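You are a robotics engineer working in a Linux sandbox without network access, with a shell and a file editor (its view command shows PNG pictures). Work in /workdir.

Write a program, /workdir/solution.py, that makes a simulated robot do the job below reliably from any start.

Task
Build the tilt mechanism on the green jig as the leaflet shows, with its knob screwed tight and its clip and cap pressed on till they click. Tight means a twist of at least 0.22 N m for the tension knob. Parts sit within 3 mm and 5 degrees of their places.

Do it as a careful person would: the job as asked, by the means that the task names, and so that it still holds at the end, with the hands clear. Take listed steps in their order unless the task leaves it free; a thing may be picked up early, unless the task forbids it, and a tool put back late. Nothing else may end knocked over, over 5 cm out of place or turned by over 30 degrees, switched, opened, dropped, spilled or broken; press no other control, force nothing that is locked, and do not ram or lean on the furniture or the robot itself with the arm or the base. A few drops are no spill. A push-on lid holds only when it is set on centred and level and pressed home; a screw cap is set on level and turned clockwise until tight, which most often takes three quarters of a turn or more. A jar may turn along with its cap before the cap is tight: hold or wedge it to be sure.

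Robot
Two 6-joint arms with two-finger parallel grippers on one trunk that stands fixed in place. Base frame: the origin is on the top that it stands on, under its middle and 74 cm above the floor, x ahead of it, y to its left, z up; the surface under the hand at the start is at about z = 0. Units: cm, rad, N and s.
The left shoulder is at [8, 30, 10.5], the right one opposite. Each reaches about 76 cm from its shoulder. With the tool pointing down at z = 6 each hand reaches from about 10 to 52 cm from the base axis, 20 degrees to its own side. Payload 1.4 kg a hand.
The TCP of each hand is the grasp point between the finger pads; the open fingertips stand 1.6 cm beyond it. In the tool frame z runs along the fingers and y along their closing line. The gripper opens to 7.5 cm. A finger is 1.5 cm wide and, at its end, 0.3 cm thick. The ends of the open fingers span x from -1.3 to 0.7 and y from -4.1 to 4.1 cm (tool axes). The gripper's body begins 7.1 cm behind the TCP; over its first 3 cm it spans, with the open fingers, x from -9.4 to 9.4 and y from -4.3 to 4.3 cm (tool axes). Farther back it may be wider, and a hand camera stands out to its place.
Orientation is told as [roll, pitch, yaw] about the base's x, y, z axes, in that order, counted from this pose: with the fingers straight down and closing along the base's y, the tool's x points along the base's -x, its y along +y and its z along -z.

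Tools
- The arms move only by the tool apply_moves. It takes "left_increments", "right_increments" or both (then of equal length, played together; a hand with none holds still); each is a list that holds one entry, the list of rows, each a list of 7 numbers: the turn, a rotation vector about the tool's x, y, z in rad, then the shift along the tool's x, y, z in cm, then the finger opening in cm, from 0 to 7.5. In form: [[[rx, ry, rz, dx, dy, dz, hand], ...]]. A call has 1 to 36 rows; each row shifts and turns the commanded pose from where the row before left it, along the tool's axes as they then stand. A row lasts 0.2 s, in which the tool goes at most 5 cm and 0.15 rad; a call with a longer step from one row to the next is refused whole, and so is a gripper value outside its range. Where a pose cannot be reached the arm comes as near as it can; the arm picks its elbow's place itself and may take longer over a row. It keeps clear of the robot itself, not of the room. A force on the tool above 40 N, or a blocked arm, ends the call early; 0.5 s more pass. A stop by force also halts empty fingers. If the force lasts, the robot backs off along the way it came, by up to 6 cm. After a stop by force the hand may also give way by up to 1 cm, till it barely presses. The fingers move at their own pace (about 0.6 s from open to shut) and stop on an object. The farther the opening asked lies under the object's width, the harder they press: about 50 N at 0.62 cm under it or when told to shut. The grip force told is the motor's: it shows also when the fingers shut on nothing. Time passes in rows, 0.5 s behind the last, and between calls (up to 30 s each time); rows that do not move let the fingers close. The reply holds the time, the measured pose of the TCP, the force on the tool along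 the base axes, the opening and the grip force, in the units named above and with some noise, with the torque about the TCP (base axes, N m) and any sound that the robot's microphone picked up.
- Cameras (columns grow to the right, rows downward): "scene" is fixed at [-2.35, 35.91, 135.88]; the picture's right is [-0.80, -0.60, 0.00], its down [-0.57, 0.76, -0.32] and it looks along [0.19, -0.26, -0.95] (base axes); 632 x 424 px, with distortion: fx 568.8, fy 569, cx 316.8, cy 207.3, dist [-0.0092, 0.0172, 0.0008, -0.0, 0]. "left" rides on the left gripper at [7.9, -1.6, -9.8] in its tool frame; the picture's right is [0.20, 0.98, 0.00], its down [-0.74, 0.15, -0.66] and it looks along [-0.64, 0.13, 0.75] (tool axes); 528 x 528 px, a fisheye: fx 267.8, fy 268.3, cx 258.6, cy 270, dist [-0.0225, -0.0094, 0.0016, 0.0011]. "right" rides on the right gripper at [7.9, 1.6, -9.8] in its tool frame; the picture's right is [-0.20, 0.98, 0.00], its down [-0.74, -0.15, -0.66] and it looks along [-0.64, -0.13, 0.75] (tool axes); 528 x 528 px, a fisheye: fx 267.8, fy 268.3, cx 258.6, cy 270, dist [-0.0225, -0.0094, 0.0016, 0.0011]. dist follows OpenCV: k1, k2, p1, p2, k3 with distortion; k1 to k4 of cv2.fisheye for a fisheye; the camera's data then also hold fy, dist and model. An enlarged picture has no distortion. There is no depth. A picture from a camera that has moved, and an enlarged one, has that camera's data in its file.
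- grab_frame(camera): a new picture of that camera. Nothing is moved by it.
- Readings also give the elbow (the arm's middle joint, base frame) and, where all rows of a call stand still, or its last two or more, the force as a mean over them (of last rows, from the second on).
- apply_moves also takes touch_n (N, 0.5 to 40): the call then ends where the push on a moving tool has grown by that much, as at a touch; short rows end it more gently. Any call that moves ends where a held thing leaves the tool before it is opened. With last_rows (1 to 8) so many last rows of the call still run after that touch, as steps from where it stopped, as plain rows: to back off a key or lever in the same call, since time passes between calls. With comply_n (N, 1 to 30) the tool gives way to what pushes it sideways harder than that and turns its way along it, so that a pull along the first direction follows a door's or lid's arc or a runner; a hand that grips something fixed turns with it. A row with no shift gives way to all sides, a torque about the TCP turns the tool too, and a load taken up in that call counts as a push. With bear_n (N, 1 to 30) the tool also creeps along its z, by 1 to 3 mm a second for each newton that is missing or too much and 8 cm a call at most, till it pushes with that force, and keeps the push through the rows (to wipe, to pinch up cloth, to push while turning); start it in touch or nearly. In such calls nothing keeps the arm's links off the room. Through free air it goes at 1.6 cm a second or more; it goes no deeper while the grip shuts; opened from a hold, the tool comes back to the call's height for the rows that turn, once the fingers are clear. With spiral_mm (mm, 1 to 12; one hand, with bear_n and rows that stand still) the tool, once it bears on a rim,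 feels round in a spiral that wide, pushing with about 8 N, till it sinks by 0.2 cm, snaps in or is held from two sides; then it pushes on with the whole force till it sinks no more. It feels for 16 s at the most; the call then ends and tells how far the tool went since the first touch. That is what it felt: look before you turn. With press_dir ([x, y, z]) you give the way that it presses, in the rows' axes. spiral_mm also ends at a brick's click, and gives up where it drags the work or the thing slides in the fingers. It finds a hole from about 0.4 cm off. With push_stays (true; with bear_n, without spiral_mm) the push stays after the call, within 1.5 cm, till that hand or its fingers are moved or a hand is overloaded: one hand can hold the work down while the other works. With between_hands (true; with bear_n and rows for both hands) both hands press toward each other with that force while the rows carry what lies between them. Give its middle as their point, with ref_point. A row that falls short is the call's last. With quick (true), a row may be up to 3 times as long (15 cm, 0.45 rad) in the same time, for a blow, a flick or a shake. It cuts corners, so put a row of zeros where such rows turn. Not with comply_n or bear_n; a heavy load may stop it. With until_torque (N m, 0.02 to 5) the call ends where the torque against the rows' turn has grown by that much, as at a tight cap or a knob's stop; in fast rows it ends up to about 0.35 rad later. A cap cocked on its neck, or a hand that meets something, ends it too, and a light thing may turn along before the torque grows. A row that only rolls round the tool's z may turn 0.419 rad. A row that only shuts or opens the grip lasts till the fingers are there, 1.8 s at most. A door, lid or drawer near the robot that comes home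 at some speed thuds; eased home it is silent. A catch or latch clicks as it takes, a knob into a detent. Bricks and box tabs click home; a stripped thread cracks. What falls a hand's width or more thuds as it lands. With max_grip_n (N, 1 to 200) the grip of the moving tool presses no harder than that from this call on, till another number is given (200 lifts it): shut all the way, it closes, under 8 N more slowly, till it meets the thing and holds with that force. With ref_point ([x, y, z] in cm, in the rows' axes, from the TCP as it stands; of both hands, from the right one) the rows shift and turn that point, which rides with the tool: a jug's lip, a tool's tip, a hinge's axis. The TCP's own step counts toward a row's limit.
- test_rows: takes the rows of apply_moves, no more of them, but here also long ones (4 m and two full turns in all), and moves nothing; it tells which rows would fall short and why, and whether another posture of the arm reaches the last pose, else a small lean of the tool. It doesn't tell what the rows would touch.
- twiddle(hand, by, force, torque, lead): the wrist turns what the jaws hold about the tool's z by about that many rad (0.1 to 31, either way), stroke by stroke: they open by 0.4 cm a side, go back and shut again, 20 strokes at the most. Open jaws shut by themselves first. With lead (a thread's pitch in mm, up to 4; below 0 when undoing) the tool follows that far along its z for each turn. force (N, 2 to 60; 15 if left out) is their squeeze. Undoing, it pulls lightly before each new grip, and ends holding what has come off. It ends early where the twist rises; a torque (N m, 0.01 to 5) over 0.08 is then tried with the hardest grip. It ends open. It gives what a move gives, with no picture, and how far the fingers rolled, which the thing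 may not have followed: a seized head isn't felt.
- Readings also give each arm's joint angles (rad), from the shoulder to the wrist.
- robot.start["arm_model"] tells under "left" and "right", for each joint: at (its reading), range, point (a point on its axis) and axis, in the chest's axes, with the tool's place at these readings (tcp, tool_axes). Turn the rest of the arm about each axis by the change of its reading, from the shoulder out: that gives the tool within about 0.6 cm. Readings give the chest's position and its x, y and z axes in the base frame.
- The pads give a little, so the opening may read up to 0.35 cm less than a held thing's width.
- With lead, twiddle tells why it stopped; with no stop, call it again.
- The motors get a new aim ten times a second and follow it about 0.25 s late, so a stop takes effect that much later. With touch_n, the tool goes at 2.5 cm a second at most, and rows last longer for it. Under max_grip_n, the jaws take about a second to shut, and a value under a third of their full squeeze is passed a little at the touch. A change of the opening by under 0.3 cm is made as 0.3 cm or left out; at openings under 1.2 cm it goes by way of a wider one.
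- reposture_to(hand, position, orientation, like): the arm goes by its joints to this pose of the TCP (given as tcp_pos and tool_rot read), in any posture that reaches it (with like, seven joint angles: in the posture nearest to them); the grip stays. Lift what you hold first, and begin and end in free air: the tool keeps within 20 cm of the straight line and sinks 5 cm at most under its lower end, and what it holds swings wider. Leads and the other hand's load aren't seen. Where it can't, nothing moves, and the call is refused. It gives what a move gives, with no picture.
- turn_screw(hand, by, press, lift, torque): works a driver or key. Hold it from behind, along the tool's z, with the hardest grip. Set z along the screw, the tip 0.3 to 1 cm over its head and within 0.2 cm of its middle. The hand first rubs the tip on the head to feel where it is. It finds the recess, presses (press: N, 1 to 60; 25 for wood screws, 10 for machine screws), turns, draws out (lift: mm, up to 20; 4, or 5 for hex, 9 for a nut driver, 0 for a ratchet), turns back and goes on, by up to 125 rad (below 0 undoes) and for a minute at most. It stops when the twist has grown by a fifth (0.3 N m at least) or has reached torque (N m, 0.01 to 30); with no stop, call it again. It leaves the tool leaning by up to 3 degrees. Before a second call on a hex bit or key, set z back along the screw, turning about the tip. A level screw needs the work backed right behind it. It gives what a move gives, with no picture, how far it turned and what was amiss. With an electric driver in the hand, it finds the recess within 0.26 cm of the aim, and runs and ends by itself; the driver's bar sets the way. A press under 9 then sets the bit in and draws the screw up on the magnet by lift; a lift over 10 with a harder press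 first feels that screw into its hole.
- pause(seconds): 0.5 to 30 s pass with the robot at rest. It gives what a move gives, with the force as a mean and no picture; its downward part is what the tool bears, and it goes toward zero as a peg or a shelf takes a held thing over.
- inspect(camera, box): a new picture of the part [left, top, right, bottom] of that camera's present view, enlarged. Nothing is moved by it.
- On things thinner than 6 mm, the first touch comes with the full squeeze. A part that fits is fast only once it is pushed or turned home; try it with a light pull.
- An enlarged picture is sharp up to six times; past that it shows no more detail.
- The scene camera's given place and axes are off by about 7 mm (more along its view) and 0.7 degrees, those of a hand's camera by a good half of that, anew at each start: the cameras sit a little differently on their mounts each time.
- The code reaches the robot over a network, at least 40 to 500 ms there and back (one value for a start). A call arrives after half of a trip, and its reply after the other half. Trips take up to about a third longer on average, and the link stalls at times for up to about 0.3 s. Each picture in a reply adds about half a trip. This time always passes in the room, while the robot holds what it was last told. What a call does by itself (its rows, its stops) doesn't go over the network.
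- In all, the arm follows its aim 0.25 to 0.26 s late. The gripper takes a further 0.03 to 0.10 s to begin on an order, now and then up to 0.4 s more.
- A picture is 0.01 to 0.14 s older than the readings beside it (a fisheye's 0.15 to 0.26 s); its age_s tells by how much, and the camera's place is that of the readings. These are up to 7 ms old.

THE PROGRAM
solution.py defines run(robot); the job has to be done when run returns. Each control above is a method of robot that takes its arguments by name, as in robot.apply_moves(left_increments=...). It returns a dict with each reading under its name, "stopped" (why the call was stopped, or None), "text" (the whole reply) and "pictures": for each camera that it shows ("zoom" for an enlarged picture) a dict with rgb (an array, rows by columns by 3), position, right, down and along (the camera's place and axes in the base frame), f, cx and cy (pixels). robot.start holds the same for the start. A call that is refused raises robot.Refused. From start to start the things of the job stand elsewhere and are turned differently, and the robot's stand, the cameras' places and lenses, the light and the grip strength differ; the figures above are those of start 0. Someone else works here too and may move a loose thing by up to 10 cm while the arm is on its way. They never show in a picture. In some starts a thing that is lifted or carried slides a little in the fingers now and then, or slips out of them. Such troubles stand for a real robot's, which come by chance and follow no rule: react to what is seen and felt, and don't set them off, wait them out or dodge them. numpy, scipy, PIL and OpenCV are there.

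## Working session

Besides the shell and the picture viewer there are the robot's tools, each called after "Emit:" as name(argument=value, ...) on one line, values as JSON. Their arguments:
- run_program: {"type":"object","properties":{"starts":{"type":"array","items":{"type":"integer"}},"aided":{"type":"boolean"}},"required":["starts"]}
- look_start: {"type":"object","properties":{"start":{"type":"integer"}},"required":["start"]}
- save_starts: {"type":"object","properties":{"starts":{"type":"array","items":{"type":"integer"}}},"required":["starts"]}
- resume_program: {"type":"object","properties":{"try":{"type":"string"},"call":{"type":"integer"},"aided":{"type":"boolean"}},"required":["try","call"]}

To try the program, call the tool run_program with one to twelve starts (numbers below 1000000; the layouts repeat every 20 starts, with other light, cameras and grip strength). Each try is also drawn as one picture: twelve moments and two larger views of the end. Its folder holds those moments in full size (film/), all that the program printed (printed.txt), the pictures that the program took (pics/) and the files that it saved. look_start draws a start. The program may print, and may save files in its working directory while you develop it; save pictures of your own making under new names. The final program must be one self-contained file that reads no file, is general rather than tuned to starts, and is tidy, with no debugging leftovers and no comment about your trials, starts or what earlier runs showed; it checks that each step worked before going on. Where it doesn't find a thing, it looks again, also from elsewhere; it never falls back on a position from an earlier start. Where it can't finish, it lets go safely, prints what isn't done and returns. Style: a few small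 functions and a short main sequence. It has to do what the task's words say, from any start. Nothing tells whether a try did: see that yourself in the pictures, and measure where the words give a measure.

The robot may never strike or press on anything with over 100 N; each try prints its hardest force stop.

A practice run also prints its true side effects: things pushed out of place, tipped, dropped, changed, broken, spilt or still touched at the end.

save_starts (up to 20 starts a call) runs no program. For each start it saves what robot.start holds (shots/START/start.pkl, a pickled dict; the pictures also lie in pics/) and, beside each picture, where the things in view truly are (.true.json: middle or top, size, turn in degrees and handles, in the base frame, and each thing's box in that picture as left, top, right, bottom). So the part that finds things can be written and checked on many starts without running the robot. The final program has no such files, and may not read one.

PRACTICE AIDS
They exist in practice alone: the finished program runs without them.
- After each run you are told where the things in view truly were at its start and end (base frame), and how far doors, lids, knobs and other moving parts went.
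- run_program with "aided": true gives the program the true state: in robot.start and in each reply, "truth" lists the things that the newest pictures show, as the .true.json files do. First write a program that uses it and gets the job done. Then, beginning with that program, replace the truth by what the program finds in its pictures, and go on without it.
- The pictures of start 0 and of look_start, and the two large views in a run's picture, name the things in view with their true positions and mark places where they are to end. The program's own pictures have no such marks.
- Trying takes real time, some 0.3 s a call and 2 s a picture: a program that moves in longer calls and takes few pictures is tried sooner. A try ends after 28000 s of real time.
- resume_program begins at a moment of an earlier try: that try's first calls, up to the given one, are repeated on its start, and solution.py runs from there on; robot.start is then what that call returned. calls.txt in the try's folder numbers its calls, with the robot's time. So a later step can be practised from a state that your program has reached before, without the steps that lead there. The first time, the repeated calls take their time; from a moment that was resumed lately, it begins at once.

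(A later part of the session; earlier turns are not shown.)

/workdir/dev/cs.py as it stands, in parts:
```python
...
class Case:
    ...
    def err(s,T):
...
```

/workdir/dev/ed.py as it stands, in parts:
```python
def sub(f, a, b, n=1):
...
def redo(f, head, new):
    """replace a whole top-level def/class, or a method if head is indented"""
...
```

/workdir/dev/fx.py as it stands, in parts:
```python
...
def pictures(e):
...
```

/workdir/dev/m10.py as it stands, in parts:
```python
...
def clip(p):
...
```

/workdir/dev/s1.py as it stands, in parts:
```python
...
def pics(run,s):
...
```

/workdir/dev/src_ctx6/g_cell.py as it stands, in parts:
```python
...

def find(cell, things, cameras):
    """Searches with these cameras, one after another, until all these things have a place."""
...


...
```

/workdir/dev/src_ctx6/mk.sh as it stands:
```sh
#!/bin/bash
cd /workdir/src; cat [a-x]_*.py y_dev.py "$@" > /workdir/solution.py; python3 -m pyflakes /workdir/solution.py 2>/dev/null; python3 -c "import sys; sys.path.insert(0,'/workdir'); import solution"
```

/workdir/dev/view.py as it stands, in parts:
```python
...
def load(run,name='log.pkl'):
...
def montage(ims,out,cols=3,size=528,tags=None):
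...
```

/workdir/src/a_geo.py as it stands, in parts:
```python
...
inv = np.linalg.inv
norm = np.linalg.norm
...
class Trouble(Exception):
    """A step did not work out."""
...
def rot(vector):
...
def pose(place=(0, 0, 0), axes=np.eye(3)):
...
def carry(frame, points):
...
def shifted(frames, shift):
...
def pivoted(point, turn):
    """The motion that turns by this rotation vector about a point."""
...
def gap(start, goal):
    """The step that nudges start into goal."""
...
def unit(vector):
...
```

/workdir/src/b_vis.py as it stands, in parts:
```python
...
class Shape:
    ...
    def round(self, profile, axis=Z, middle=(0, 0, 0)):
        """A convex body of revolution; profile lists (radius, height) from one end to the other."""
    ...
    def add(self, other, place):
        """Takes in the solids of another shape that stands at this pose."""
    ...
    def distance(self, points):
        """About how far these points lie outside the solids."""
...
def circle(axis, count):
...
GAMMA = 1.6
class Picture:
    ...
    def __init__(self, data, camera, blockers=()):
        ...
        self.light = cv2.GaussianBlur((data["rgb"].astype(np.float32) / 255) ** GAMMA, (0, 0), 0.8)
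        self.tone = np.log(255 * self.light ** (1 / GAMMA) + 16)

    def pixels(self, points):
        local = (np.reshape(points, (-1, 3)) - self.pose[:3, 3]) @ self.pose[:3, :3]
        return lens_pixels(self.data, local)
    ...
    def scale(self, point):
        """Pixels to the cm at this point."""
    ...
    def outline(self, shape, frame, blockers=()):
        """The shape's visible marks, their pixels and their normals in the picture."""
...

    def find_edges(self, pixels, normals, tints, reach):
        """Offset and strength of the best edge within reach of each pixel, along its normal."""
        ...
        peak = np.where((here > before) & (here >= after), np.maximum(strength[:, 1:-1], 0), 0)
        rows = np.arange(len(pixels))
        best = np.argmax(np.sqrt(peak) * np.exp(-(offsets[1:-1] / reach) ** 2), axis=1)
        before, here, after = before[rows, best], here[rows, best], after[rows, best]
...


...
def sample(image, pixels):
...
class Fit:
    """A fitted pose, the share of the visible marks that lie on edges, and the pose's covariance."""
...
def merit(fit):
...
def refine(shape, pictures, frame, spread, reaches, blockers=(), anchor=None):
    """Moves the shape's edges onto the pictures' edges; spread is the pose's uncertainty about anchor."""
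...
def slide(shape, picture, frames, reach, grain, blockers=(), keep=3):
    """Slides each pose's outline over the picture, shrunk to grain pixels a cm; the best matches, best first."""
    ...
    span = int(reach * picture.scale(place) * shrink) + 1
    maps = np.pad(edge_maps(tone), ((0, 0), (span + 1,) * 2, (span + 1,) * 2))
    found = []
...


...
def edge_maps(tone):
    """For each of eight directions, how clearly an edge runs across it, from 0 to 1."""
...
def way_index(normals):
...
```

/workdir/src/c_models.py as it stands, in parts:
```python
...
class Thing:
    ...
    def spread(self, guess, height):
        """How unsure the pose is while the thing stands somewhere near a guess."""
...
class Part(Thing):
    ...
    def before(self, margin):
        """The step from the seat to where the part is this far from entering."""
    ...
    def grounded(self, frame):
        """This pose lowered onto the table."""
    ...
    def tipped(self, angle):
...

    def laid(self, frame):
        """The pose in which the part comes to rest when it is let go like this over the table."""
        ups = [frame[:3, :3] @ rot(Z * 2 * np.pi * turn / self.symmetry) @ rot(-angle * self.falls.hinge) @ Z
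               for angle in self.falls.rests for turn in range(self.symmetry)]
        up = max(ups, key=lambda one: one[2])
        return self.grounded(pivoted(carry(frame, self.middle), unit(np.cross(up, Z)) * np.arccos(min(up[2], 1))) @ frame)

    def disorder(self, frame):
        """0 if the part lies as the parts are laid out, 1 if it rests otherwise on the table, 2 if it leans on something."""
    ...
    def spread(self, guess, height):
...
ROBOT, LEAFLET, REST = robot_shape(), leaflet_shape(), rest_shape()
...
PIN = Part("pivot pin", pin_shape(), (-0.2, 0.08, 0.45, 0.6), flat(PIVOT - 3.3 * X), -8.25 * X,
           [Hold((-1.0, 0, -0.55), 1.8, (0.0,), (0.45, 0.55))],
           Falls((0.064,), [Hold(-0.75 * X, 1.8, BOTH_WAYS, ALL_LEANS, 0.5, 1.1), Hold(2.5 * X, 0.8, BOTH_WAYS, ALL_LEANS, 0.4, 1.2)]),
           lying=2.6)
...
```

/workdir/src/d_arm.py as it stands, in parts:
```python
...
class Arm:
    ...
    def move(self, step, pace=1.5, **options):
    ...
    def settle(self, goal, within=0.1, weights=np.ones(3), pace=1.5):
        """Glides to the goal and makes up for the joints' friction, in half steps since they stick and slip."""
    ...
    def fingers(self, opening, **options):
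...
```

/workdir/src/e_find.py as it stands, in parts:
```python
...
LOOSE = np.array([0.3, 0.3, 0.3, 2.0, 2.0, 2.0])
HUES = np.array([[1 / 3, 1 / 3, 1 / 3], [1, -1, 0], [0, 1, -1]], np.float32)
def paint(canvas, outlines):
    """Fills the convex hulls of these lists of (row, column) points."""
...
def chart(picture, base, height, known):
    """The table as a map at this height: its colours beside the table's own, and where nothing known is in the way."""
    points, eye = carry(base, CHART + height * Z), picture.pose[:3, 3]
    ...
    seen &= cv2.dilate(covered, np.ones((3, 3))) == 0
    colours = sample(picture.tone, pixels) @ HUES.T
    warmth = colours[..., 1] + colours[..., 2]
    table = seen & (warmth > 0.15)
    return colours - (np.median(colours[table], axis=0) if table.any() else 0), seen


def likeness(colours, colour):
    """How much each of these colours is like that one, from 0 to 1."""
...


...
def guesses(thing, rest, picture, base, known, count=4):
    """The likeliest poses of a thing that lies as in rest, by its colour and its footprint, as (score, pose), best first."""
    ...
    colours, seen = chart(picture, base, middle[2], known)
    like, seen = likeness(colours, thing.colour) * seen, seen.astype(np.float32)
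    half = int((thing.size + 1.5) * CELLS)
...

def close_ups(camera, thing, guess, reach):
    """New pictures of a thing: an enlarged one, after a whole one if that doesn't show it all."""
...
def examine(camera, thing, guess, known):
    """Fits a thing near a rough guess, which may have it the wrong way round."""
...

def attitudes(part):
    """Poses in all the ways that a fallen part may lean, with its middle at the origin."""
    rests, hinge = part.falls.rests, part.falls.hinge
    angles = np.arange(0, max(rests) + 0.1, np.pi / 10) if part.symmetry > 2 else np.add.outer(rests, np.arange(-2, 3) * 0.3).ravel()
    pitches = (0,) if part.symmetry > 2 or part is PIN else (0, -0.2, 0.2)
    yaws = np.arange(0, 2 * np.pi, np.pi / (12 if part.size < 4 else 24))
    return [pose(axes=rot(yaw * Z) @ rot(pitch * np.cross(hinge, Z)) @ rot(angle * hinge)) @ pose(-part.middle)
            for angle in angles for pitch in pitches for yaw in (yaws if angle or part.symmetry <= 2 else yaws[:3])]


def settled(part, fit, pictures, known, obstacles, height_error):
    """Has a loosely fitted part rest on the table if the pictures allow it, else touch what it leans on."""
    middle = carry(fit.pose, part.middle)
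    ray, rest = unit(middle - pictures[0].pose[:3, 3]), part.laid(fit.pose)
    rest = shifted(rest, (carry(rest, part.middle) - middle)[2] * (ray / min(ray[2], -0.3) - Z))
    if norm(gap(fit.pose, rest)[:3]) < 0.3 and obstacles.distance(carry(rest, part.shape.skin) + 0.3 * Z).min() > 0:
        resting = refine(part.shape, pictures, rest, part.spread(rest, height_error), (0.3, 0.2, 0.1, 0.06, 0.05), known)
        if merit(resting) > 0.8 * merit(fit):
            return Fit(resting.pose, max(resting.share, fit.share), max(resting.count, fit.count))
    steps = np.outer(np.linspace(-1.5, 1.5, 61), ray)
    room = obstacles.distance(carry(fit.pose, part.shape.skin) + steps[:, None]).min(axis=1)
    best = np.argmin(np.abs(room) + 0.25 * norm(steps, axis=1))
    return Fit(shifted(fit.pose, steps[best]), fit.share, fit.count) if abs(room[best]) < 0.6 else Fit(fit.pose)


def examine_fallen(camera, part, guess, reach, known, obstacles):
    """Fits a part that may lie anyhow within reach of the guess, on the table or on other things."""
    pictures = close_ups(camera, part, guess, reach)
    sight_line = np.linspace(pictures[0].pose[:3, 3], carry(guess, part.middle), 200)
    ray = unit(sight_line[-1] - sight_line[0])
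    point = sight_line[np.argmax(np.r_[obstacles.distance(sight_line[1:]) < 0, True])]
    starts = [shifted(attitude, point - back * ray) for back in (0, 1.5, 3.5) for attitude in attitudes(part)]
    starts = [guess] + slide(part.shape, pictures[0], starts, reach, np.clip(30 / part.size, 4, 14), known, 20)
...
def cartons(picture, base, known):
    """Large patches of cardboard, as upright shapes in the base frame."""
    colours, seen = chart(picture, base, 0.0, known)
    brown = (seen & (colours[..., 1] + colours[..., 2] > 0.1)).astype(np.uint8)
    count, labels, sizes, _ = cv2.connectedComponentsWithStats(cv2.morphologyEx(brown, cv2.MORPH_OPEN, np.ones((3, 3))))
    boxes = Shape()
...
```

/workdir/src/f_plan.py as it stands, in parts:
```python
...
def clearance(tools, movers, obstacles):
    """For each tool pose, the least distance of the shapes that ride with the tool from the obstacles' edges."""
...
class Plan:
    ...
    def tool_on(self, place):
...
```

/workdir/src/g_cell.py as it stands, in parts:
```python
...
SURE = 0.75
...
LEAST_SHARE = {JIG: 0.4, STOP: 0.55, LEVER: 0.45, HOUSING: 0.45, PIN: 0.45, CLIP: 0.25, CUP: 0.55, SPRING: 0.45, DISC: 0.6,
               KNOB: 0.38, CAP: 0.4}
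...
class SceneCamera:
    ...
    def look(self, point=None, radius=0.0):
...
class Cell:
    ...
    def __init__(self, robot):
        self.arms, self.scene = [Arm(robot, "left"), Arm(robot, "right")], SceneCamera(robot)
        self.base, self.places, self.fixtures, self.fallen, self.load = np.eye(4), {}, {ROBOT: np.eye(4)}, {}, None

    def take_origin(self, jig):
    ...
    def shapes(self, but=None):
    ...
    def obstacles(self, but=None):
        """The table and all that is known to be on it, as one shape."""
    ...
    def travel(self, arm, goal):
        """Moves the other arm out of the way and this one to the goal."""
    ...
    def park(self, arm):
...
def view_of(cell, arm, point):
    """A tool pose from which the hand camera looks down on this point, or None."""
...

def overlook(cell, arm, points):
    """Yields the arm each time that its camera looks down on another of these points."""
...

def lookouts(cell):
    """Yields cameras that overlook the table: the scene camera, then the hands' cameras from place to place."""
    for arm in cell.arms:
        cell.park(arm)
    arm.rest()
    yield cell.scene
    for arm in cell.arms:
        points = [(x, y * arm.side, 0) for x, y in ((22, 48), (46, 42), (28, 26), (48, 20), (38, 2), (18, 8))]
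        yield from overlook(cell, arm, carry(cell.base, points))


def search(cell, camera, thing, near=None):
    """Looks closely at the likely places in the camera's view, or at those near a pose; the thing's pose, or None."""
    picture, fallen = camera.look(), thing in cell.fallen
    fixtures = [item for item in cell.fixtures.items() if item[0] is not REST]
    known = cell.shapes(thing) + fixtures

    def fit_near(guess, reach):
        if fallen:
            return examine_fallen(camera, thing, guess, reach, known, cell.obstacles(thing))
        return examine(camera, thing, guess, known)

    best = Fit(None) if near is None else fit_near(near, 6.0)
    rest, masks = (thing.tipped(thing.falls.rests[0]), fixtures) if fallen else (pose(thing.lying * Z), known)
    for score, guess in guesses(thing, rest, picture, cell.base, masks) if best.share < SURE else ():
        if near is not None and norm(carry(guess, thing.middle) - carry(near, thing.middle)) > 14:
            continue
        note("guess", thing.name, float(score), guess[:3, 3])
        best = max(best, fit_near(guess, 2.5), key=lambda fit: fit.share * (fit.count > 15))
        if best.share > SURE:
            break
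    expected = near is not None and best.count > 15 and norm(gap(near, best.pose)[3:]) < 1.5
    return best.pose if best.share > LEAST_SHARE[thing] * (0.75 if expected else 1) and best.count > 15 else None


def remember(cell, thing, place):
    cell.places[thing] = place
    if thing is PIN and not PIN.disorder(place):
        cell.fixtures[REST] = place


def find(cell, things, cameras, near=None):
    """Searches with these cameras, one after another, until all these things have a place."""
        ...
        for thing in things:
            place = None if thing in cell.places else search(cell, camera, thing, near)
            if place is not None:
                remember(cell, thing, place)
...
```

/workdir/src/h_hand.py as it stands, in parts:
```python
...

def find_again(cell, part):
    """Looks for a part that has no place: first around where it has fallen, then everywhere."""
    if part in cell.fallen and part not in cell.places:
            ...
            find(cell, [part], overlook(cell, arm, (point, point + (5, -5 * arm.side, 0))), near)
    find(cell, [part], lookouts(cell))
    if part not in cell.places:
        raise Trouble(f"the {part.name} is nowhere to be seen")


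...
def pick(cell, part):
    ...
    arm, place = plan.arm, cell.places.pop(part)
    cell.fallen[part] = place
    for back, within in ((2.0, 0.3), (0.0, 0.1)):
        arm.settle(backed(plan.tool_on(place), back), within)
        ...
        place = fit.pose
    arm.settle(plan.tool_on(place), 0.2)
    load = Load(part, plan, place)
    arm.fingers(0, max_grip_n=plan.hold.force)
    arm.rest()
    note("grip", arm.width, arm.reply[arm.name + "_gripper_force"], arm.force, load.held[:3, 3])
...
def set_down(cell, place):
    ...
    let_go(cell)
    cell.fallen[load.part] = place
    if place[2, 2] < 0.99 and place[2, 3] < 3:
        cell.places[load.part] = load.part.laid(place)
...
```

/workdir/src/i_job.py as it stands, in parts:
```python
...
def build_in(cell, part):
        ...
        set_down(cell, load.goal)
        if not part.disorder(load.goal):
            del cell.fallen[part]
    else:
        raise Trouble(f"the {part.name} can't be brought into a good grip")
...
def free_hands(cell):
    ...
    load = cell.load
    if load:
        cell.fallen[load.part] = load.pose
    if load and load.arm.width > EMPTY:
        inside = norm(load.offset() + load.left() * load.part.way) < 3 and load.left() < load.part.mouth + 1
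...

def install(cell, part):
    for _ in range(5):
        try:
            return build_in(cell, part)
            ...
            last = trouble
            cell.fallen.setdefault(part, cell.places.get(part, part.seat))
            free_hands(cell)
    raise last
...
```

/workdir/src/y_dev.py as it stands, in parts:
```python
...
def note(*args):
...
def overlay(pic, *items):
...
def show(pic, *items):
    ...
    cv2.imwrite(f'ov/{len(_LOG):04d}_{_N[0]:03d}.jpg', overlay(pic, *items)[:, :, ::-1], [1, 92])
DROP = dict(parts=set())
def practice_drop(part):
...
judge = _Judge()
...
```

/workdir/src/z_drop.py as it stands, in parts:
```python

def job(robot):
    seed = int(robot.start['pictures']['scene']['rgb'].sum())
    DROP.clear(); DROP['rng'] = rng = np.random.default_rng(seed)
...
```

```bash
cd /workdir/src; PYTHONPATH=/workdir/dev python3 - <<'E'
from ed import *
sub('b_vis.py',"""        self.tone = np.log(255 * self.light ** (1 / GAMMA) + 16)

""","""        self.tone = np.log(255 * self.light ** (1 / GAMMA) + 16)
        self.credit = np.ones((8, *self.tone.shape[:2]), np.uint8)

""")
sub('b_vis.py',"""    def find_edges(self, pixels, normals, tints, reach):""","""    def favour(self, area, known, scale):
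        \"\"\"From now on, only such edges count as lie beside this area and don't run along an edge of a known shape.\"\"\"
        self.credit[:] = cv2.dilate(area.astype(np.uint8), np.ones((int(0.25 * scale) * 2 + 3,) * 2))
        for shape, place in known:
            _, pixels, normals = self.outline(shape, place, [item for item in known if item[0] is not shape])
            for pixel, way in zip(pixels.astype(int).tolist(), way_index(normals)):
                for turn in (-1, 0, 1):
                    cv2.circle(self.credit[(way + turn) % 8], pixel, int(0.4 * scale) + 1, 0, -1)

    def find_edges(self, pixels, normals, tints, reach):""")
sub('b_vis.py',"""        rows = np.arange(len(pixels))
""","""        spots = np.clip(pixels[:, None] + offsets[None, 1:-1, None] * normals[:, None], 0, self.size - 1).astype(int)
        peak *= self.credit[way_index(normals)[:, None], spots[..., 1], spots[..., 0]]
        rows = np.arange(len(pixels))
""")
sub('b_vis.py',"""    maps = np.pad(edge_maps(tone), ((0, 0)""","""    credit = [cv2.resize(one, tone.shape[1::-1], interpolation=cv2.INTER_NEAREST) for one in picture.credit]
    maps = np.pad(edge_maps(tone) * credit, ((0, 0)""")
sub('e_find.py',"""    colours = sample(picture.tone, pixels) @ HUES.T
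    warmth = colours[..., 1] + colours[..., 2]
    table = seen & (warmth > 0.15)
    return colours - (np.median(colours[table], axis=0) if table.any() else 0), seen
""","""    return sample(picture.tone, pixels) @ HUES.T, seen


def table_colour(colours, seen):
    warm = seen & (colours[..., 1] + colours[..., 2] > 0.15)
    return np.median(colours[warm], axis=0) if warm.any() else np.zeros(3)
""")
sub('e_find.py',"""its colours beside the table's own, and where""","""its colours, and where""")
sub('e_find.py',"""likeness(colours, thing.colour) * seen""","""likeness(colours - table_colour(colours, seen), thing.colour) * seen""")
sub('e_find.py',"""    colours, seen = chart(picture, base, 0.0, known)
    brown""","""    colours, seen = chart(picture, base, 0.0, known)
    colours -= table_colour(colours, seen)
    brown""")
redo('e_find.py','def settled(','''def settled(part, fit, pictures, known, obstacles, height_error):
    """Has a loosely fitted part rest on the table, unless the pictures show that it leans on something."""
    middle = carry(fit.pose, part.middle)
    ray, rest, resting = unit(middle - pictures[0].pose[:3, 3]), part.laid(fit.pose), Fit(fit.pose)
    rest = shifted(rest, (carry(rest, part.middle) - middle)[2] * (ray / min(ray[2], -0.3) - Z))
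    if obstacles.distance(carry(rest, part.shape.skin) + 0.3 * Z).min() > -0.2:
        resting = refine(part.shape, pictures, rest, part.spread(rest, height_error), (0.4, 0.3, 0.2, 0.1, 0.06, 0.05), known)
    steps = np.outer(np.linspace(-1.5, 1.5, 61), ray)
    room = obstacles.distance(carry(fit.pose, part.shape.skin) + steps[:, None]).min(axis=1)
    best = np.argmin(np.abs(room) + 0.25 * norm(steps, axis=1))
    leaning = shifted(fit.pose, steps[best])
    propped = (carry(leaning, part.shape.skin)[:, 2].min() > 0.6
               or clearance([leaning], [(part.shape, np.eye(4))], obstacles)[0] < 0.6)
    if propped and abs(room[best]) < 0.6 and merit(resting) < 0.75 * merit(fit):
        return Fit(leaning, fit.share, fit.count)
    return Fit(resting.pose, max(resting.share, 0.9 * fit.share), resting.count) if merit(resting) > 0.5 * merit(fit) else resting
''')
sub('e_find.py',"""def examine_fallen(camera, part, guess, reach, known, obstacles):""","""def examine_fallen(camera, part, guess, reach, table, known, obstacles):""")
sub('e_find.py',"""    pictures = close_ups(camera, part, guess, reach)
    sight_line""","""    pictures = close_ups(camera, part, guess, reach)
    for picture in pictures:
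        picture.favour(likeness(picture.tone @ HUES.T - table, part.colour) > 0.2, known, picture.scale(guess[:3, 3]))
    sight_line""")
redo('c_models.py','    def laid(','''    def laid(self, frame):
        """The pose in which the part comes to rest when it is let go like this over the table."""
        spins = [np.arctan2(-frame[2, 1], -frame[2, 0])] if self.symmetry > 2 else np.pi * np.arange(self.symmetry)
        ups = [frame[:3, :3] @ rot(Z * spin) @ rot(-angle * self.falls.hinge) @ Z for angle in self.falls.rests for spin in spins]
        up = max(ups, key=lambda one: one[2])
        return self.grounded(pivoted(carry(frame, self.middle), unit(np.cross(up, Z)) * np.arccos(min(up[2], 1))) @ frame)
''')
E
grep -n -A12 "def laid" c_models.py; ./mk.sh z_all.py; cd ../dev; cat > t6.py <<'E'
from cs import *
import time
S.note=lambda *a:None; S.show=lambda *a:None
import os
fs=sorted(f for a in sys.argv[3:] for f in glob.glob(f'/workdir/cases/*{a}*.pkl'))[int(sys.argv[1])::int(sys.argv[2])]
os.makedirs('/tmp/t6',exist_ok=True)
for f in fs:
    k=Case(f); S.close_ups=lambda *a:k.pics; t=time.time()
    table=table_colour(*chart(k.whole,k.cell.base,0.,k.known))
    fit=examine_fallen(k,k.part,k.c['guess'],k.c['reach'],table,k.known,k.cell.obstacles(k.part))
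    e=k.err(fit.pose); eo=norm(k.err(k.c['pose']))
    print(k.f[4:],k.part.name.split()[1],k.name,'R%d'%k.c['reach'],'in' if k.inview else '--',f"old {k.c['share']:.2f} {eo:.1f} | new {fit.share:.2f} n{fit.count:.0f} err {norm(e):.1f} dis{k.part.disorder(fit.pose)} tilt {np.degrees(np.arccos(np.clip(fit.pose[2,2],-1,1))):.0f}/{k.c['tilt']}",'' if norm(e)<1 else 'WRONG',round(time.time()-t),flush=True)
    cv2.imwrite(f'/tmp/t6/{k.f}.jpg',overlay(k.pics[-1],(k.part.shape,fit.pose))[:,:,::-1])
E
export OMP_NUM_THREADS=1 OPENBLAS_NUM_THREADS=1; (timeout 550 python3 t6.py 0 4 027 > /tmp/a.log 2>&1 & timeout 550 python3 t6.py 1 4 027 > /tmp/b.log 2>&1; wait); sort /tmp/a.log /tmp/b.log
```

```text
196:    def laid(self, frame):
197-        """The pose in which the part comes to rest when it is let go like this over the table."""
198-        spins = [np.arctan2(-frame[2, 1], -frame[2, 0])] if self.symmetry > 2 else np.pi * np.arange(self.symmetry)
199-        ups = [frame[:3, :3] @ rot(Z * spin) @ rot(-angle * self.falls.hinge) @ Z for angle in self.falls.rests for spin in spins]
200-        up = max(ups, key=lambda one: one[2])
201-        return self.grounded(pivoted(carry(frame, self.middle), unit(np.cross(up, Z)) * np.arccos(min(up[2], 1))) @ frame)
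202-
203-    def disorder(self, frame):
204-        """0 if the part lies as the parts are laid out, 1 if it rests otherwise on the table, 2 if it leans on something."""
205-        if frame[2, 2] > 0.997 and abs(frame[2, 3] - self.lying) < 0.9:
206-            return 0
207-        return 1 if norm(gap(frame, self.laid(frame)) * [14, 14, 14, 0, 0, 1]) < 0.9 else 2
208-
start140_0182 lever hand R6 in old 0.72 0.5 | new 0.65 n150 err 0.5 dis0 tilt 0/0  17
start140_0183 lever hand R2 in old 0.61 0.4 | new 0.60 n127 err 0.4 dis0 tilt 0/0  18
start140_0193 lever hand R2 -- old 0.43 12.3 | new 0.36 n26 err 12.3 dis0 tilt 0/0 WRONG 16
start140_0385 pin hand R6 in old 0.63 5.5 | new 0.67 n71 err 1.1 dis1 tilt 4/82 WRONG 6
start140_0394 pin hand R6 in old 0.52 3.4 | new 0.53 n77 err 2.4 dis2 tilt 8/82 WRONG 4
start140_0395 pin hand R2 in old 0.82 0.9 | new 0.82 n143 err 0.8 dis2 tilt 5/82  6
start140_0428 pin hand R6 in old 0.81 0.4 | new 0.81 n148 err 0.4 dis1 tilt 4/93  5
start140_0573 cup hand R6 in old 0.77 0.3 | new 0.63 n59 err 0.2 dis2 tilt 160/21  5
start140_0590 cup hand R6 in old 0.82 5.4 | new 0.68 n65 err 0.8 dis2 tilt 121/21  5
start140_0599 cup hand R6 in old 0.85 0.3 | new 0.76 n65 err 0.2 dis2 tilt 168/21  5
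start140_0720 spring hand R6 in old 0.90 0.3 | new 0.72 n59 err 0.3 dis0 tilt 0/0  2
start140_0850 knob hand R6 -- old 0.55 16.2 | new 0.00 n0 err 14.4 dis2 tilt 126/92 WRONG 5
start140_0865 knob hand R6 -- old 0.61 14.8 | new 0.46 n67 err 14.7 dis2 tilt 90/92 WRONG 5
start140_0872 knob hand R6 -- old 0.49 15.8 | new 0.44 n40 err 13.3 dis2 tilt 159/92 WRONG 6
start140_0899 knob hand R6 in old 0.53 16.0 | new 0.50 n55 err 3.1 dis0 tilt 0/92 WRONG 5
start140_0909 knob hand R6 -- old 0.00 14.9 | new 0.65 n86 err 14.5 dis2 tilt 43/92 WRONG 6
start140_0929 knob hand R6 -- old 0.53 18.2 | new 0.47 n54 err 14.3 dis2 tilt 91/92 WRONG 5
start140_0936 knob hand R6 -- old 0.70 19.2 | new 0.32 n48 err 20.9 dis2 tilt 72/92 WRONG 6
start140_0958 knob hand R6 -- old 0.40 16.4 | new 0.32 n20 err 2.5 dis1 tilt 180/92 WRONG 4
start140_0959 knob hand R2 -- old 0.66 25.2 | new 0.58 n50 err 25.5 dis2 tilt 146/92 WRONG 5
start140_0971 knob hand R2 -- old 0.50 29.3 | new 0.48 n72 err 29.2 dis2 tilt 129/92 WRONG 3
start140_0978 knob hand R6 -- old 0.67 13.7 | new 0.54 n80 err 13.7 dis2 tilt 143/92 WRONG 4
start141_0230 housing hand R6 in old 0.75 0.6 | new 0.59 n235 err 0.2 dis2 tilt 26/26  30
start141_0237 housing hand R6 in old 0.77 0.3 | new 0.52 n174 err 0.6 dis2 tilt 41/26  30
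start141_0358 pin hand R2 -- old 0.56 1.0 | new 0.56 n51 err 1.0 dis2 tilt 11/81 WRONG 3
start141_0366 pin hand R6 in old 0.72 0.2 | new 0.68 n125 err 0.2 dis2 tilt 9/81  3
start141_0396 pin hand R2 in old 0.72 0.2 | new 0.72 n129 err 0.2 dis1 tilt 4/93  3
start141_0596 spring hand R6 -- old 0.12 13.8 | new 0.00 n0 err 16.7 dis2 tilt 90/90 WRONG 2
start141_0613 spring hand R6 in old 0.91 0.3 | new 0.82 n68 err 0.3 dis1 tilt 90/90  2
start141_0620 spring hand R6 in old 0.91 0.4 | new 0.81 n66 err 0.4 dis1 tilt 90/90  2
start141_0641 spring hand R6 in old 0.96 0.3 | new 0.82 n67 err 0.4 dis1 tilt 90/90  2
start141_0649 spring hand R6 in old 0.95 0.4 | new 0.86 n71 err 0.4 dis1 tilt 90/90  2
start141_0674 spring hand R6 in old 0.95 0.4 | new 0.93 n76 err 0.4 dis1 tilt 90/90  2
start141_0683 spring hand R6 in old 0.94 0.3 | new 0.77 n63 err 0.3 dis1 tilt 90/90  2
start141_0711 spring hand R6 in old 0.95 0.4 | new 0.93 n76 err 0.4 dis1 tilt 90/90  2
start141_0720 spring hand R6 in old 0.85 0.3 | new 0.72 n59 err 0.3 dis1 tilt 90/90  2
start141_0747 spring hand R6 in old 0.96 0.4 | new 0.92 n75 err 0.4 dis1 tilt 90/90  2
start141_0757 spring hand R6 in old 0.93 0.2 | new 0.84 n69 err 0.3 dis1 tilt 90/90  2
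start142_0131 stop hand R6 in old 0.97 0.3 | new 0.70 n55 err 0.3 dis2 tilt 1/0  1
start142_0138 stop hand R6 in old 1.00 0.2 | new 0.89 n55 err 0.2 dis2 tilt 0/0  1
start142_0262 lever hand R6 in old 0.88 0.6 | new 0.80 n163 err 0.5 dis0 tilt 0/0  10
start142_0294 lever hand R6 in old 0.66 0.5 | new 0.64 n147 err 0.5 dis0 tilt 0/0  10
start142_0427 housing hand R6 in old 0.64 9.5 | new 0.46 n158 err 3.0 dis2 tilt 14/7 WRONG 29
start142_0428 housing hand R2 in old 0.84 0.1 | new 0.70 n287 err 0.1 dis2 tilt 7/7  29
start142_0705 cup hand R2 -- old 0.49 19.1 | new 0.41 n62 err 18.0 dis2 tilt 55/0 WRONG 3
start142_0711 cup hand R6 -- old 0.47 13.3 | new 0.44 n69 err 18.1 dis2 tilt 107/0 WRONG 3
start142_0720 cup hand R2 -- old 0.77 20.6 | new 0.35 n43 err 19.9 dis2 tilt 58/0 WRONG 3
start142_0727 cup hand R6 -- old 0.64 20.2 | new 0.17 n21 err 20.3 dis2 tilt 54/0 WRONG 3
start142_0737 cup hand R2 -- old 0.60 19.5 | new 0.30 n44 err 17.9 dis2 tilt 73/0 WRONG 3
start142_0757 cup hand R6 -- old 0.65 17.4 | new 0.35 n56 err 18.6 dis2 tilt 55/0 WRONG 3
start142_0773 cup hand R6 -- old 0.56 21.5 | new 0.11 n17 err 13.4 dis1 tilt 90/0 WRONG 3
start142_0781 cup hand R6 -- old 0.74 25.3 | new 0.13 n10 err 23.8 dis2 tilt 91/0 WRONG 3
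start142_0820 cup hand R6 -- old 0.50 27.2 | new 0.32 n50 err 28.8 dis2 tilt 129/0 WRONG 3
start142_0821 cup hand R2 -- old 0.63 20.4 | new 0.32 n48 err 18.8 dis2 tilt 57/0 WRONG 3
start143_0138 stop hand R6 in old 0.69 0.2 | new 0.74 n49 err 1.2 dis2 tilt 86/90 WRONG 1
start143_0139 stop hand R2 in old 0.70 0.2 | new 0.69 n45 err 0.2 dis1 tilt 90/90  1
start143_0155 stop hand R6 -- old 0.81 9.5 | new 0.34 n24 err 10.3 dis2 tilt 57/90 WRONG 1
start143_0180 stop hand R6 -- old 0.81 10.2 | new 0.57 n30 err 10.8 dis2 tilt 55/90 WRONG 1
start143_0205 stop hand R6 -- old 0.72 12.8 | new 0.65 n45 err 17.4 dis2 tilt 8/90 WRONG 1
start143_0214 stop hand R6 -- old 0.83 9.2 | new 0.21 n8 err 33.3 dis1 tilt 90/90 WRONG 1
start143_0230 stop hand R6 -- old 0.80 12.2 | new 0.29 n15 err 14.5 dis2 tilt 38/90 WRONG 1
start143_0238 stop hand R6 -- old 0.81 9.4 | new 0.56 n33 err 32.8 dis2 tilt 90/90 WRONG 1
start143_0260 stop hand R6 -- old 0.81 9.0 | new 0.17 n12 err 30.0 dis1 tilt 90/90 WRONG 1
start143_0268 stop hand R6 -- old 0.75 9.3 | new 0.25 n17 err 11.5 dis2 tilt 50/90 WRONG 1
start143_0297 stop hand R6 -- old 0.86 12.5 | new 0.54 n37 err 11.8 dis2 tilt 78/90 WRONG 1
```

```bash
cd /workdir/dev; cat > mo.py <<'E'
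import sys,glob,cv2
from view import montage
fs=[glob.glob(f'/tmp/t6/*{a}.jpg')[0] for a in sys.argv[3:]]
montage([cv2.imread(f)[:,:,::-1] for f in fs],'/workdir/pics/a.png',int(sys.argv[1]),int(sys.argv[2]),sys.argv[3:])
E
python3 mo.py 4 380 140_0385 140_0394 140_0573 140_0590 140_0599 140_0909 140_0959 140_0978 140_0899 141_0237 142_0427 143_0138 143_0180 143_0205 143_0238 143_0297
```

```text
(no output)
```

View /workdir/pics/a.png

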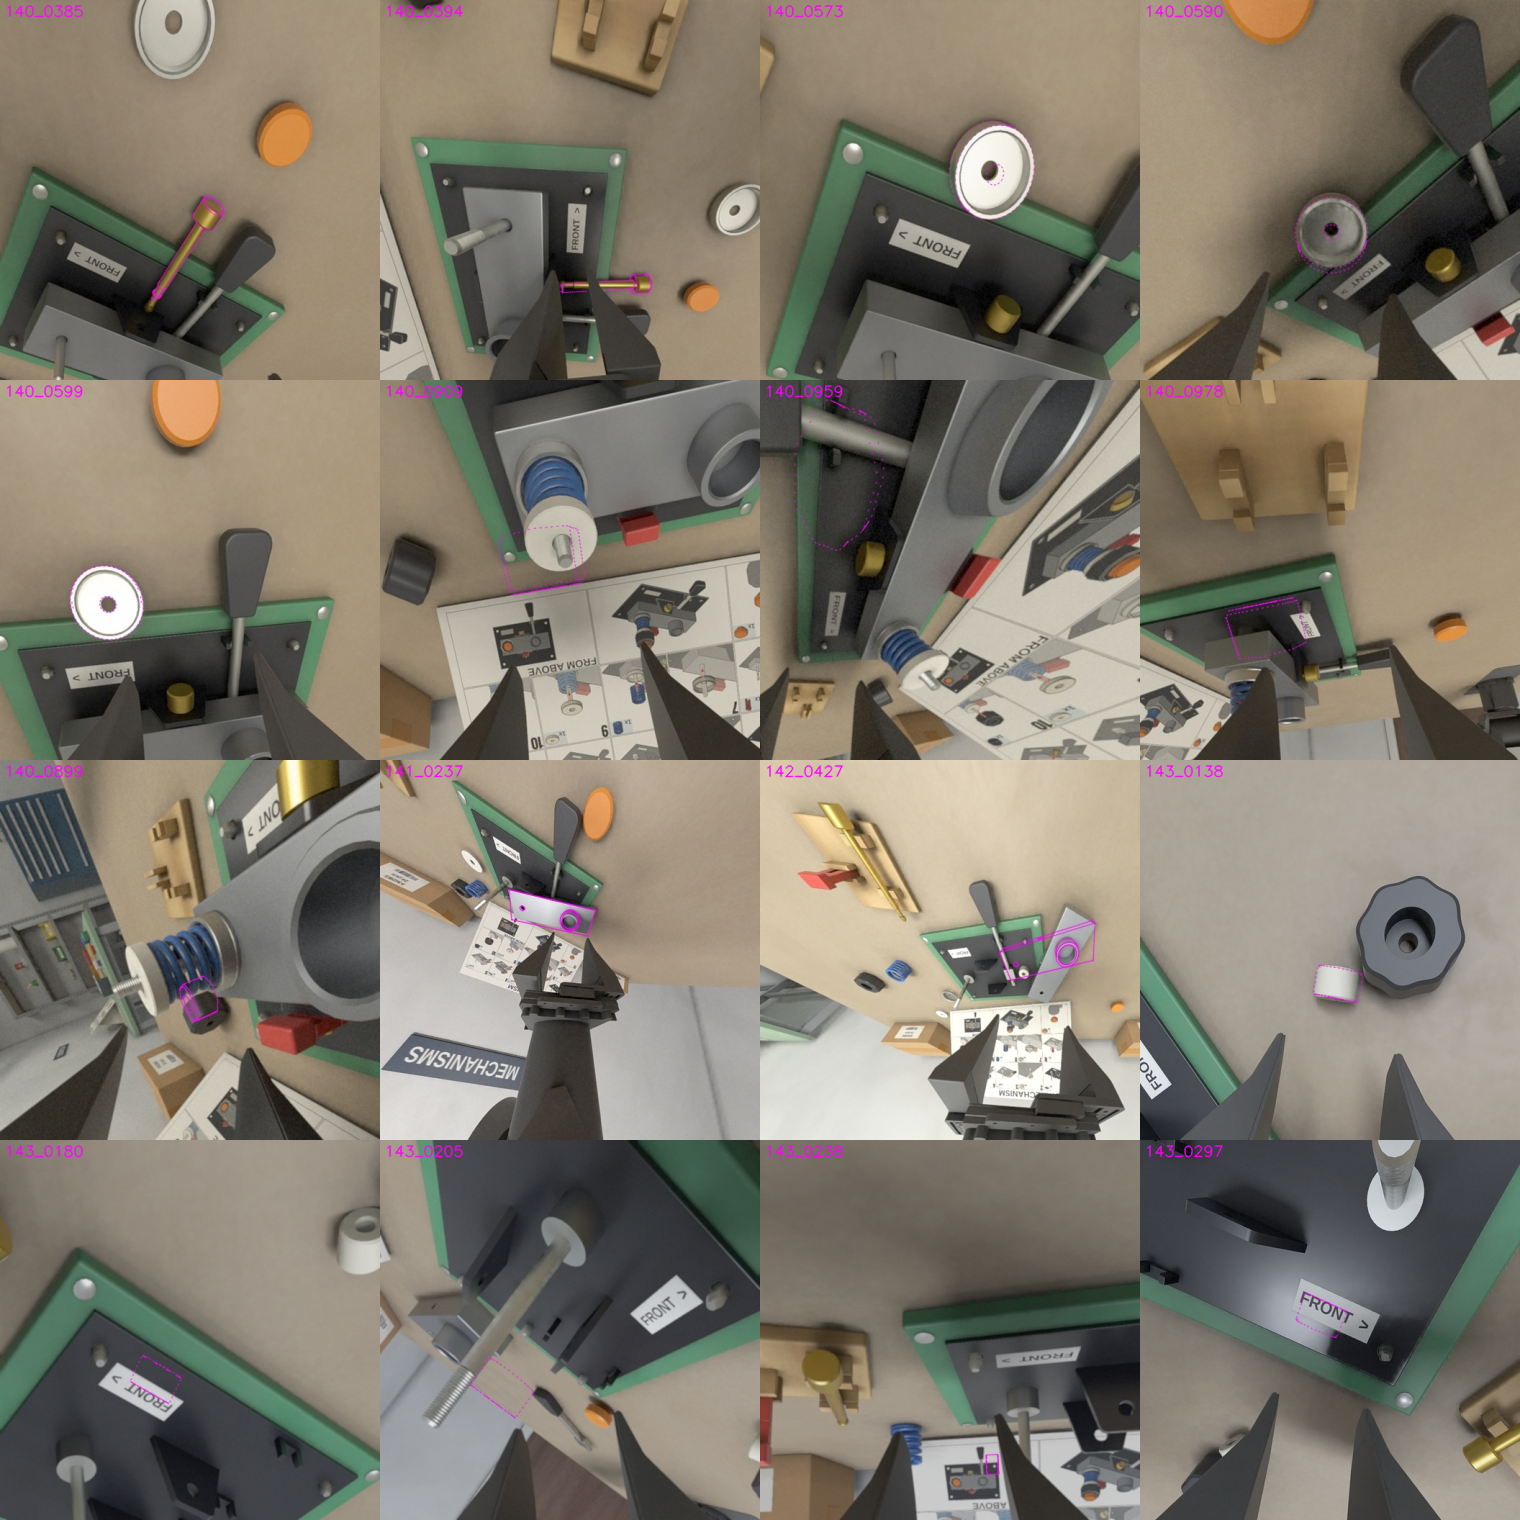

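```bash
cd /workdir/src; PYTHONPATH=/workdir/dev python3 - <<'E'
from ed import *
sub('b_vis.py',"""        self.credit = np.ones((8, *self.tone.shape[:2]), np.uint8)
""","")
redo('b_vis.py','    def favour(','')
sub('b_vis.py',"""        spots = np.clip(pixels[:, None] + offsets[None, 1:-1, None] * normals[:, None], 0, self.size - 1).astype(int)
        peak *= self.credit[way_index(normals)[:, None], spots[..., 1], spots[..., 0]]
""","")
sub('b_vis.py',"""    credit = [cv2.resize(one, tone.shape[1::-1], interpolation=cv2.INTER_NEAREST) for one in picture.credit]
    maps = np.pad(edge_maps(tone) * credit, ((0, 0)""","""    maps = np.pad(edge_maps(tone), ((0, 0)""")
sub('e_find.py',"""def likeness(""","""def blank_out(picture, before, base):
    \"\"\"Paints in the table's colour all that looks as it did in an earlier picture of the same fixed camera.\"\"\"
    change = cv2.GaussianBlur(picture.tone - before.tone, (0, 0), 0.8)
    change = norm(change - np.median(change, axis=(0, 1)), axis=2)
    picture.tone[change < max(0.1, 4 * np.median(change))] = inv(HUES) @ table_colour(*chart(picture, base, 0.0, []))


def likeness(""")
redo('e_find.py','def attitudes(','''def attitudes(part):
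    """For each way that a fallen part may lean, its poses at all yaws, with its middle at the origin."""
    rests, hinge = part.falls.rests, part.falls.hinge
    angles = np.arange(0, max(rests) + 0.1, np.pi / 10) if part.symmetry > 2 else np.add.outer(rests, (-0.4, 0, 0.4)).ravel()
    pitches = (0,) if part.symmetry > 2 or part is PIN else (0, -0.2, 0.2)
    yaws = np.arange(0, 2 * np.pi, np.pi / (12 if part.size < 4 else 24))
    return [[pose(axes=rot(yaw * Z) @ rot(pitch * np.cross(hinge, Z)) @ rot(angle * hinge)) @ pose(-part.middle) for yaw in yaws]
            for angle in angles for pitch in pitches]
''')
redo('e_find.py','def examine_fallen(','''def examine_fallen(camera, part, guess, known, obstacles, seen_before):
    """Fits a part that may lie anyhow in the direction of the guess, on the table or on other things."""
    reach = 1.2 + part.size / 8
    pictures = close_ups(camera, part, guess, reach + 0.5)
    sight_line = np.linspace(pictures[0].pose[:3, 3], carry(guess, part.middle), 400)
    ray = unit(sight_line[-1] - sight_line[0])
    point = sight_line[np.argmax(np.r_[obstacles.distance(sight_line[1:]) < 0, True])]
    reaches, grain = np.geomspace(np.clip(part.size / 6, 0.4, 1.0), 0.05, 7), np.clip(30 / part.size, 4, 14)

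    def fits_from(poses, keep):
        starts = slide(part.shape, pictures[0], poses, reach, grain, known, keep)
        return [refine(part.shape, pictures, start, LOOSE, reaches, known) for start in starts]

    others = [fit for poses in attitudes(part) for fit in fits_from(
        [shifted(attitude, point - back * ray) for back in (0, 2.5) for attitude in poses], 1 + (part.symmetry > 2))]
    same = fits_from([shifted(guess, back * ray) for back in (0, -1, 1)], 3)
    same, other = (max((settled(part, fit, pictures, known, obstacles, camera.height_error) for fit in sorted(fits, key=merit)[-6:]),
                       key=merit, default=Fit(guess)) for fits in (same, others))
    fit = other if merit(other) > (1.12 if seen_before else 1) * merit(same) else same
    if part.falls.reversible and fit.pose[2, 2] < 0:
        fit.pose = fit.pose @ part.flip
    note("fallen", part.name, camera.name, fit.share, fit.count, part.disorder(fit.pose), judge(part, fit.pose, np.eye(4)), "est tilt", np.degrees(np.arccos(np.clip(fit.pose[2, 2], -1, 1))))
    show(pictures[-1], (part.shape, fit.pose))
    return fit
''')
redo('g_cell.py','def search(','''def search(cell, camera, thing, near=None):
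    """Looks closely near a pose and at the likely places in the camera's view; the thing's pose, or None."""
    fallen = thing in cell.fallen
    known = masks = cell.shapes(thing) + [item for item in cell.fixtures.items() if item[0] is not REST]

    def fit_near(guess):
        if fallen:
            return examine_fallen(camera, thing, guess, known, cell.obstacles(thing), guess is near)
        return examine(camera, thing, guess, known)

    best, least = Fit(None) if near is None else fit_near(near), LEAST_SHARE[thing]
    if best.share > (least if fallen else SURE) and best.count > 15:
        return best.pose
    picture = camera.look()
    if fallen and camera is cell.scene:
        blank_out(picture, cell.before, cell.base)
        masks, least = [], 0.8 * least
        dump_scene(picture)
    rest = thing.tipped(thing.falls.rests[0]) if fallen else pose(thing.lying * Z)
    for score, guess in guesses(thing, rest, picture, cell.base, masks):
        if near is None or norm(carry(guess, thing.middle) - carry(near, thing.middle)) < 14:
            note("guess", thing.name, float(score), guess[:3, 3])
            best = max(best, fit_near(guess), key=lambda fit: fit.share * (fit.count > 15))
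            if best.share > (least if fallen else SURE):
                break
    expected = near is not None and best.count > 15 and norm(gap(near, best.pose)[3:]) < 1.5
    return best.pose if best.share > least * (0.75 if expected else 1) and best.count > 15 else None
''')
sub('g_cell.py',"""def find(cell, things, cameras, near=None):""","""def find(cell, things, cameras):""")
sub('g_cell.py',"""search(cell, camera, thing, near)
            if place""","""search(cell, camera, thing)
            if place""")
sub('g_cell.py',"""        self.base, self.places, self.fixtures, self.fallen, self.load = np.eye(4), {}, {ROBOT: np.eye(4)}, {}, None
""","""        self.base, self.places, self.fixtures = np.eye(4), {}, {ROBOT: np.eye(4)}
        self.fallen, self.before, self.load = set(), None, None
""")
redo('g_cell.py','def overlook(','')
redo('g_cell.py','def lookouts(','''def lookouts(cell):
    """Yields cameras that overlook the table: the scene camera, then the hands' cameras from place to place."""
    for arm in cell.arms:
        cell.park(arm)
    arm.rest()
    yield cell.scene
    for arm in cell.arms:
        for x, y in ((22, 48), (46, 42), (28, 26), (48, 20), (38, 2), (18, 8)):
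            tool = view_of(cell, arm, carry(cell.base, (x, y * arm.side, 0)))
            if tool is not None:
                arm.fingers(7.5)
                cell.travel(arm, tool)
                arm.rest()
                yield arm


def take_stock(cell, part):
    """Keeps a picture of everything but this part, so that it stands out if it falls."""
    cell.before = picture = next(lookouts(cell)).look()
    for hull in part.shape.hulls if part in cell.places else ():
        paint(picture.tone, [picture.pixels(carry(cell.places[part], hull))[:, ::-1]])
''')
redo('h_hand.py','def find_again(','')
sub('h_hand.py',"""        find_again(cell, part)
""","""        find(cell, [part], lookouts(cell))
        if part not in cell.places:
            raise Trouble(f"the {part.name} is nowhere to be seen")
""")
sub('h_hand.py',"""    cell.fallen[part] = place
    for back""","""    for back""")
sub('h_hand.py',"""    arm.settle(plan.tool_on(place), 0.2)
""","""    arm.settle(plan.tool_on(place), 0.2)
    if arm.force[2] > 12:
        arm.move(np.r_[0, 0, 0, (arm.force[2] - 4) / STIFFNESS * Z])
""")
sub('h_hand.py',"""PADS = ""","""STIFFNESS = 12.0
PADS = """)
sub('h_hand.py',"""    cell.fallen[load.part] = place
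    if place""","""    if place""")
sub('i_job.py',"""        if not part.disorder(load.goal):
            del cell.fallen[part]
""","""        if not part.disorder(load.goal):
            cell.fallen.discard(part)
""")
sub('i_job.py',"""    if load:
        cell.fallen[load.part] = load.pose
""","")
sub('i_job.py',"""            cell.fallen.setdefault(part, cell.places.get(part, part.seat))
""","""            cell.fallen.add(part)
""")
sub('i_job.py',"""def install(cell, part):
""","""def install(cell, part):
    take_stock(cell, part)
""")
sub('y_dev.py',"""DROP = dict(""","""def dump_scene(pic):
    _os.makedirs('ov', exist_ok=True); cv2.imwrite(f'ov/{len(_LOG):04d}_000.jpg', np.clip(np.exp(pic.tone) - 16, 0, 255).astype(np.uint8)[:, :, ::-1])
DROP = dict(""")
E
./mk.sh z_drop.py; grep -n -B3 -A3 "def find_edges" b_vis.py; grep -n -B4 "^def lookouts" g_cell.py; grep -n -B4 "^def hover" h_hand.py
```

```text
180-        normals = np.c_[along[:, 1], -along[:, 0]] / np.maximum(length, 1e-9)[:, None]
181-        return marks[good], pixels[good], normals[good]
182-
183:    def find_edges(self, pixels, normals, tints, reach):
184-        """Offset and strength of the best edge within reach of each pixel, along its normal."""
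185-        step = max(0.5, reach / 12)
186-        offsets = np.arange(-reach - 3 * step, reach + 3.01 * step, step)
80-            return tool
81-    return None
82-
83-
84:def lookouts(cell):
75-        if norm(rotvec(self.grasp @ self.held)) > 0.35:
76-            raise Trouble(f"the {self.part.name} has swung round in the fingers")
77-
78-
79:def hover(cell, part):
```

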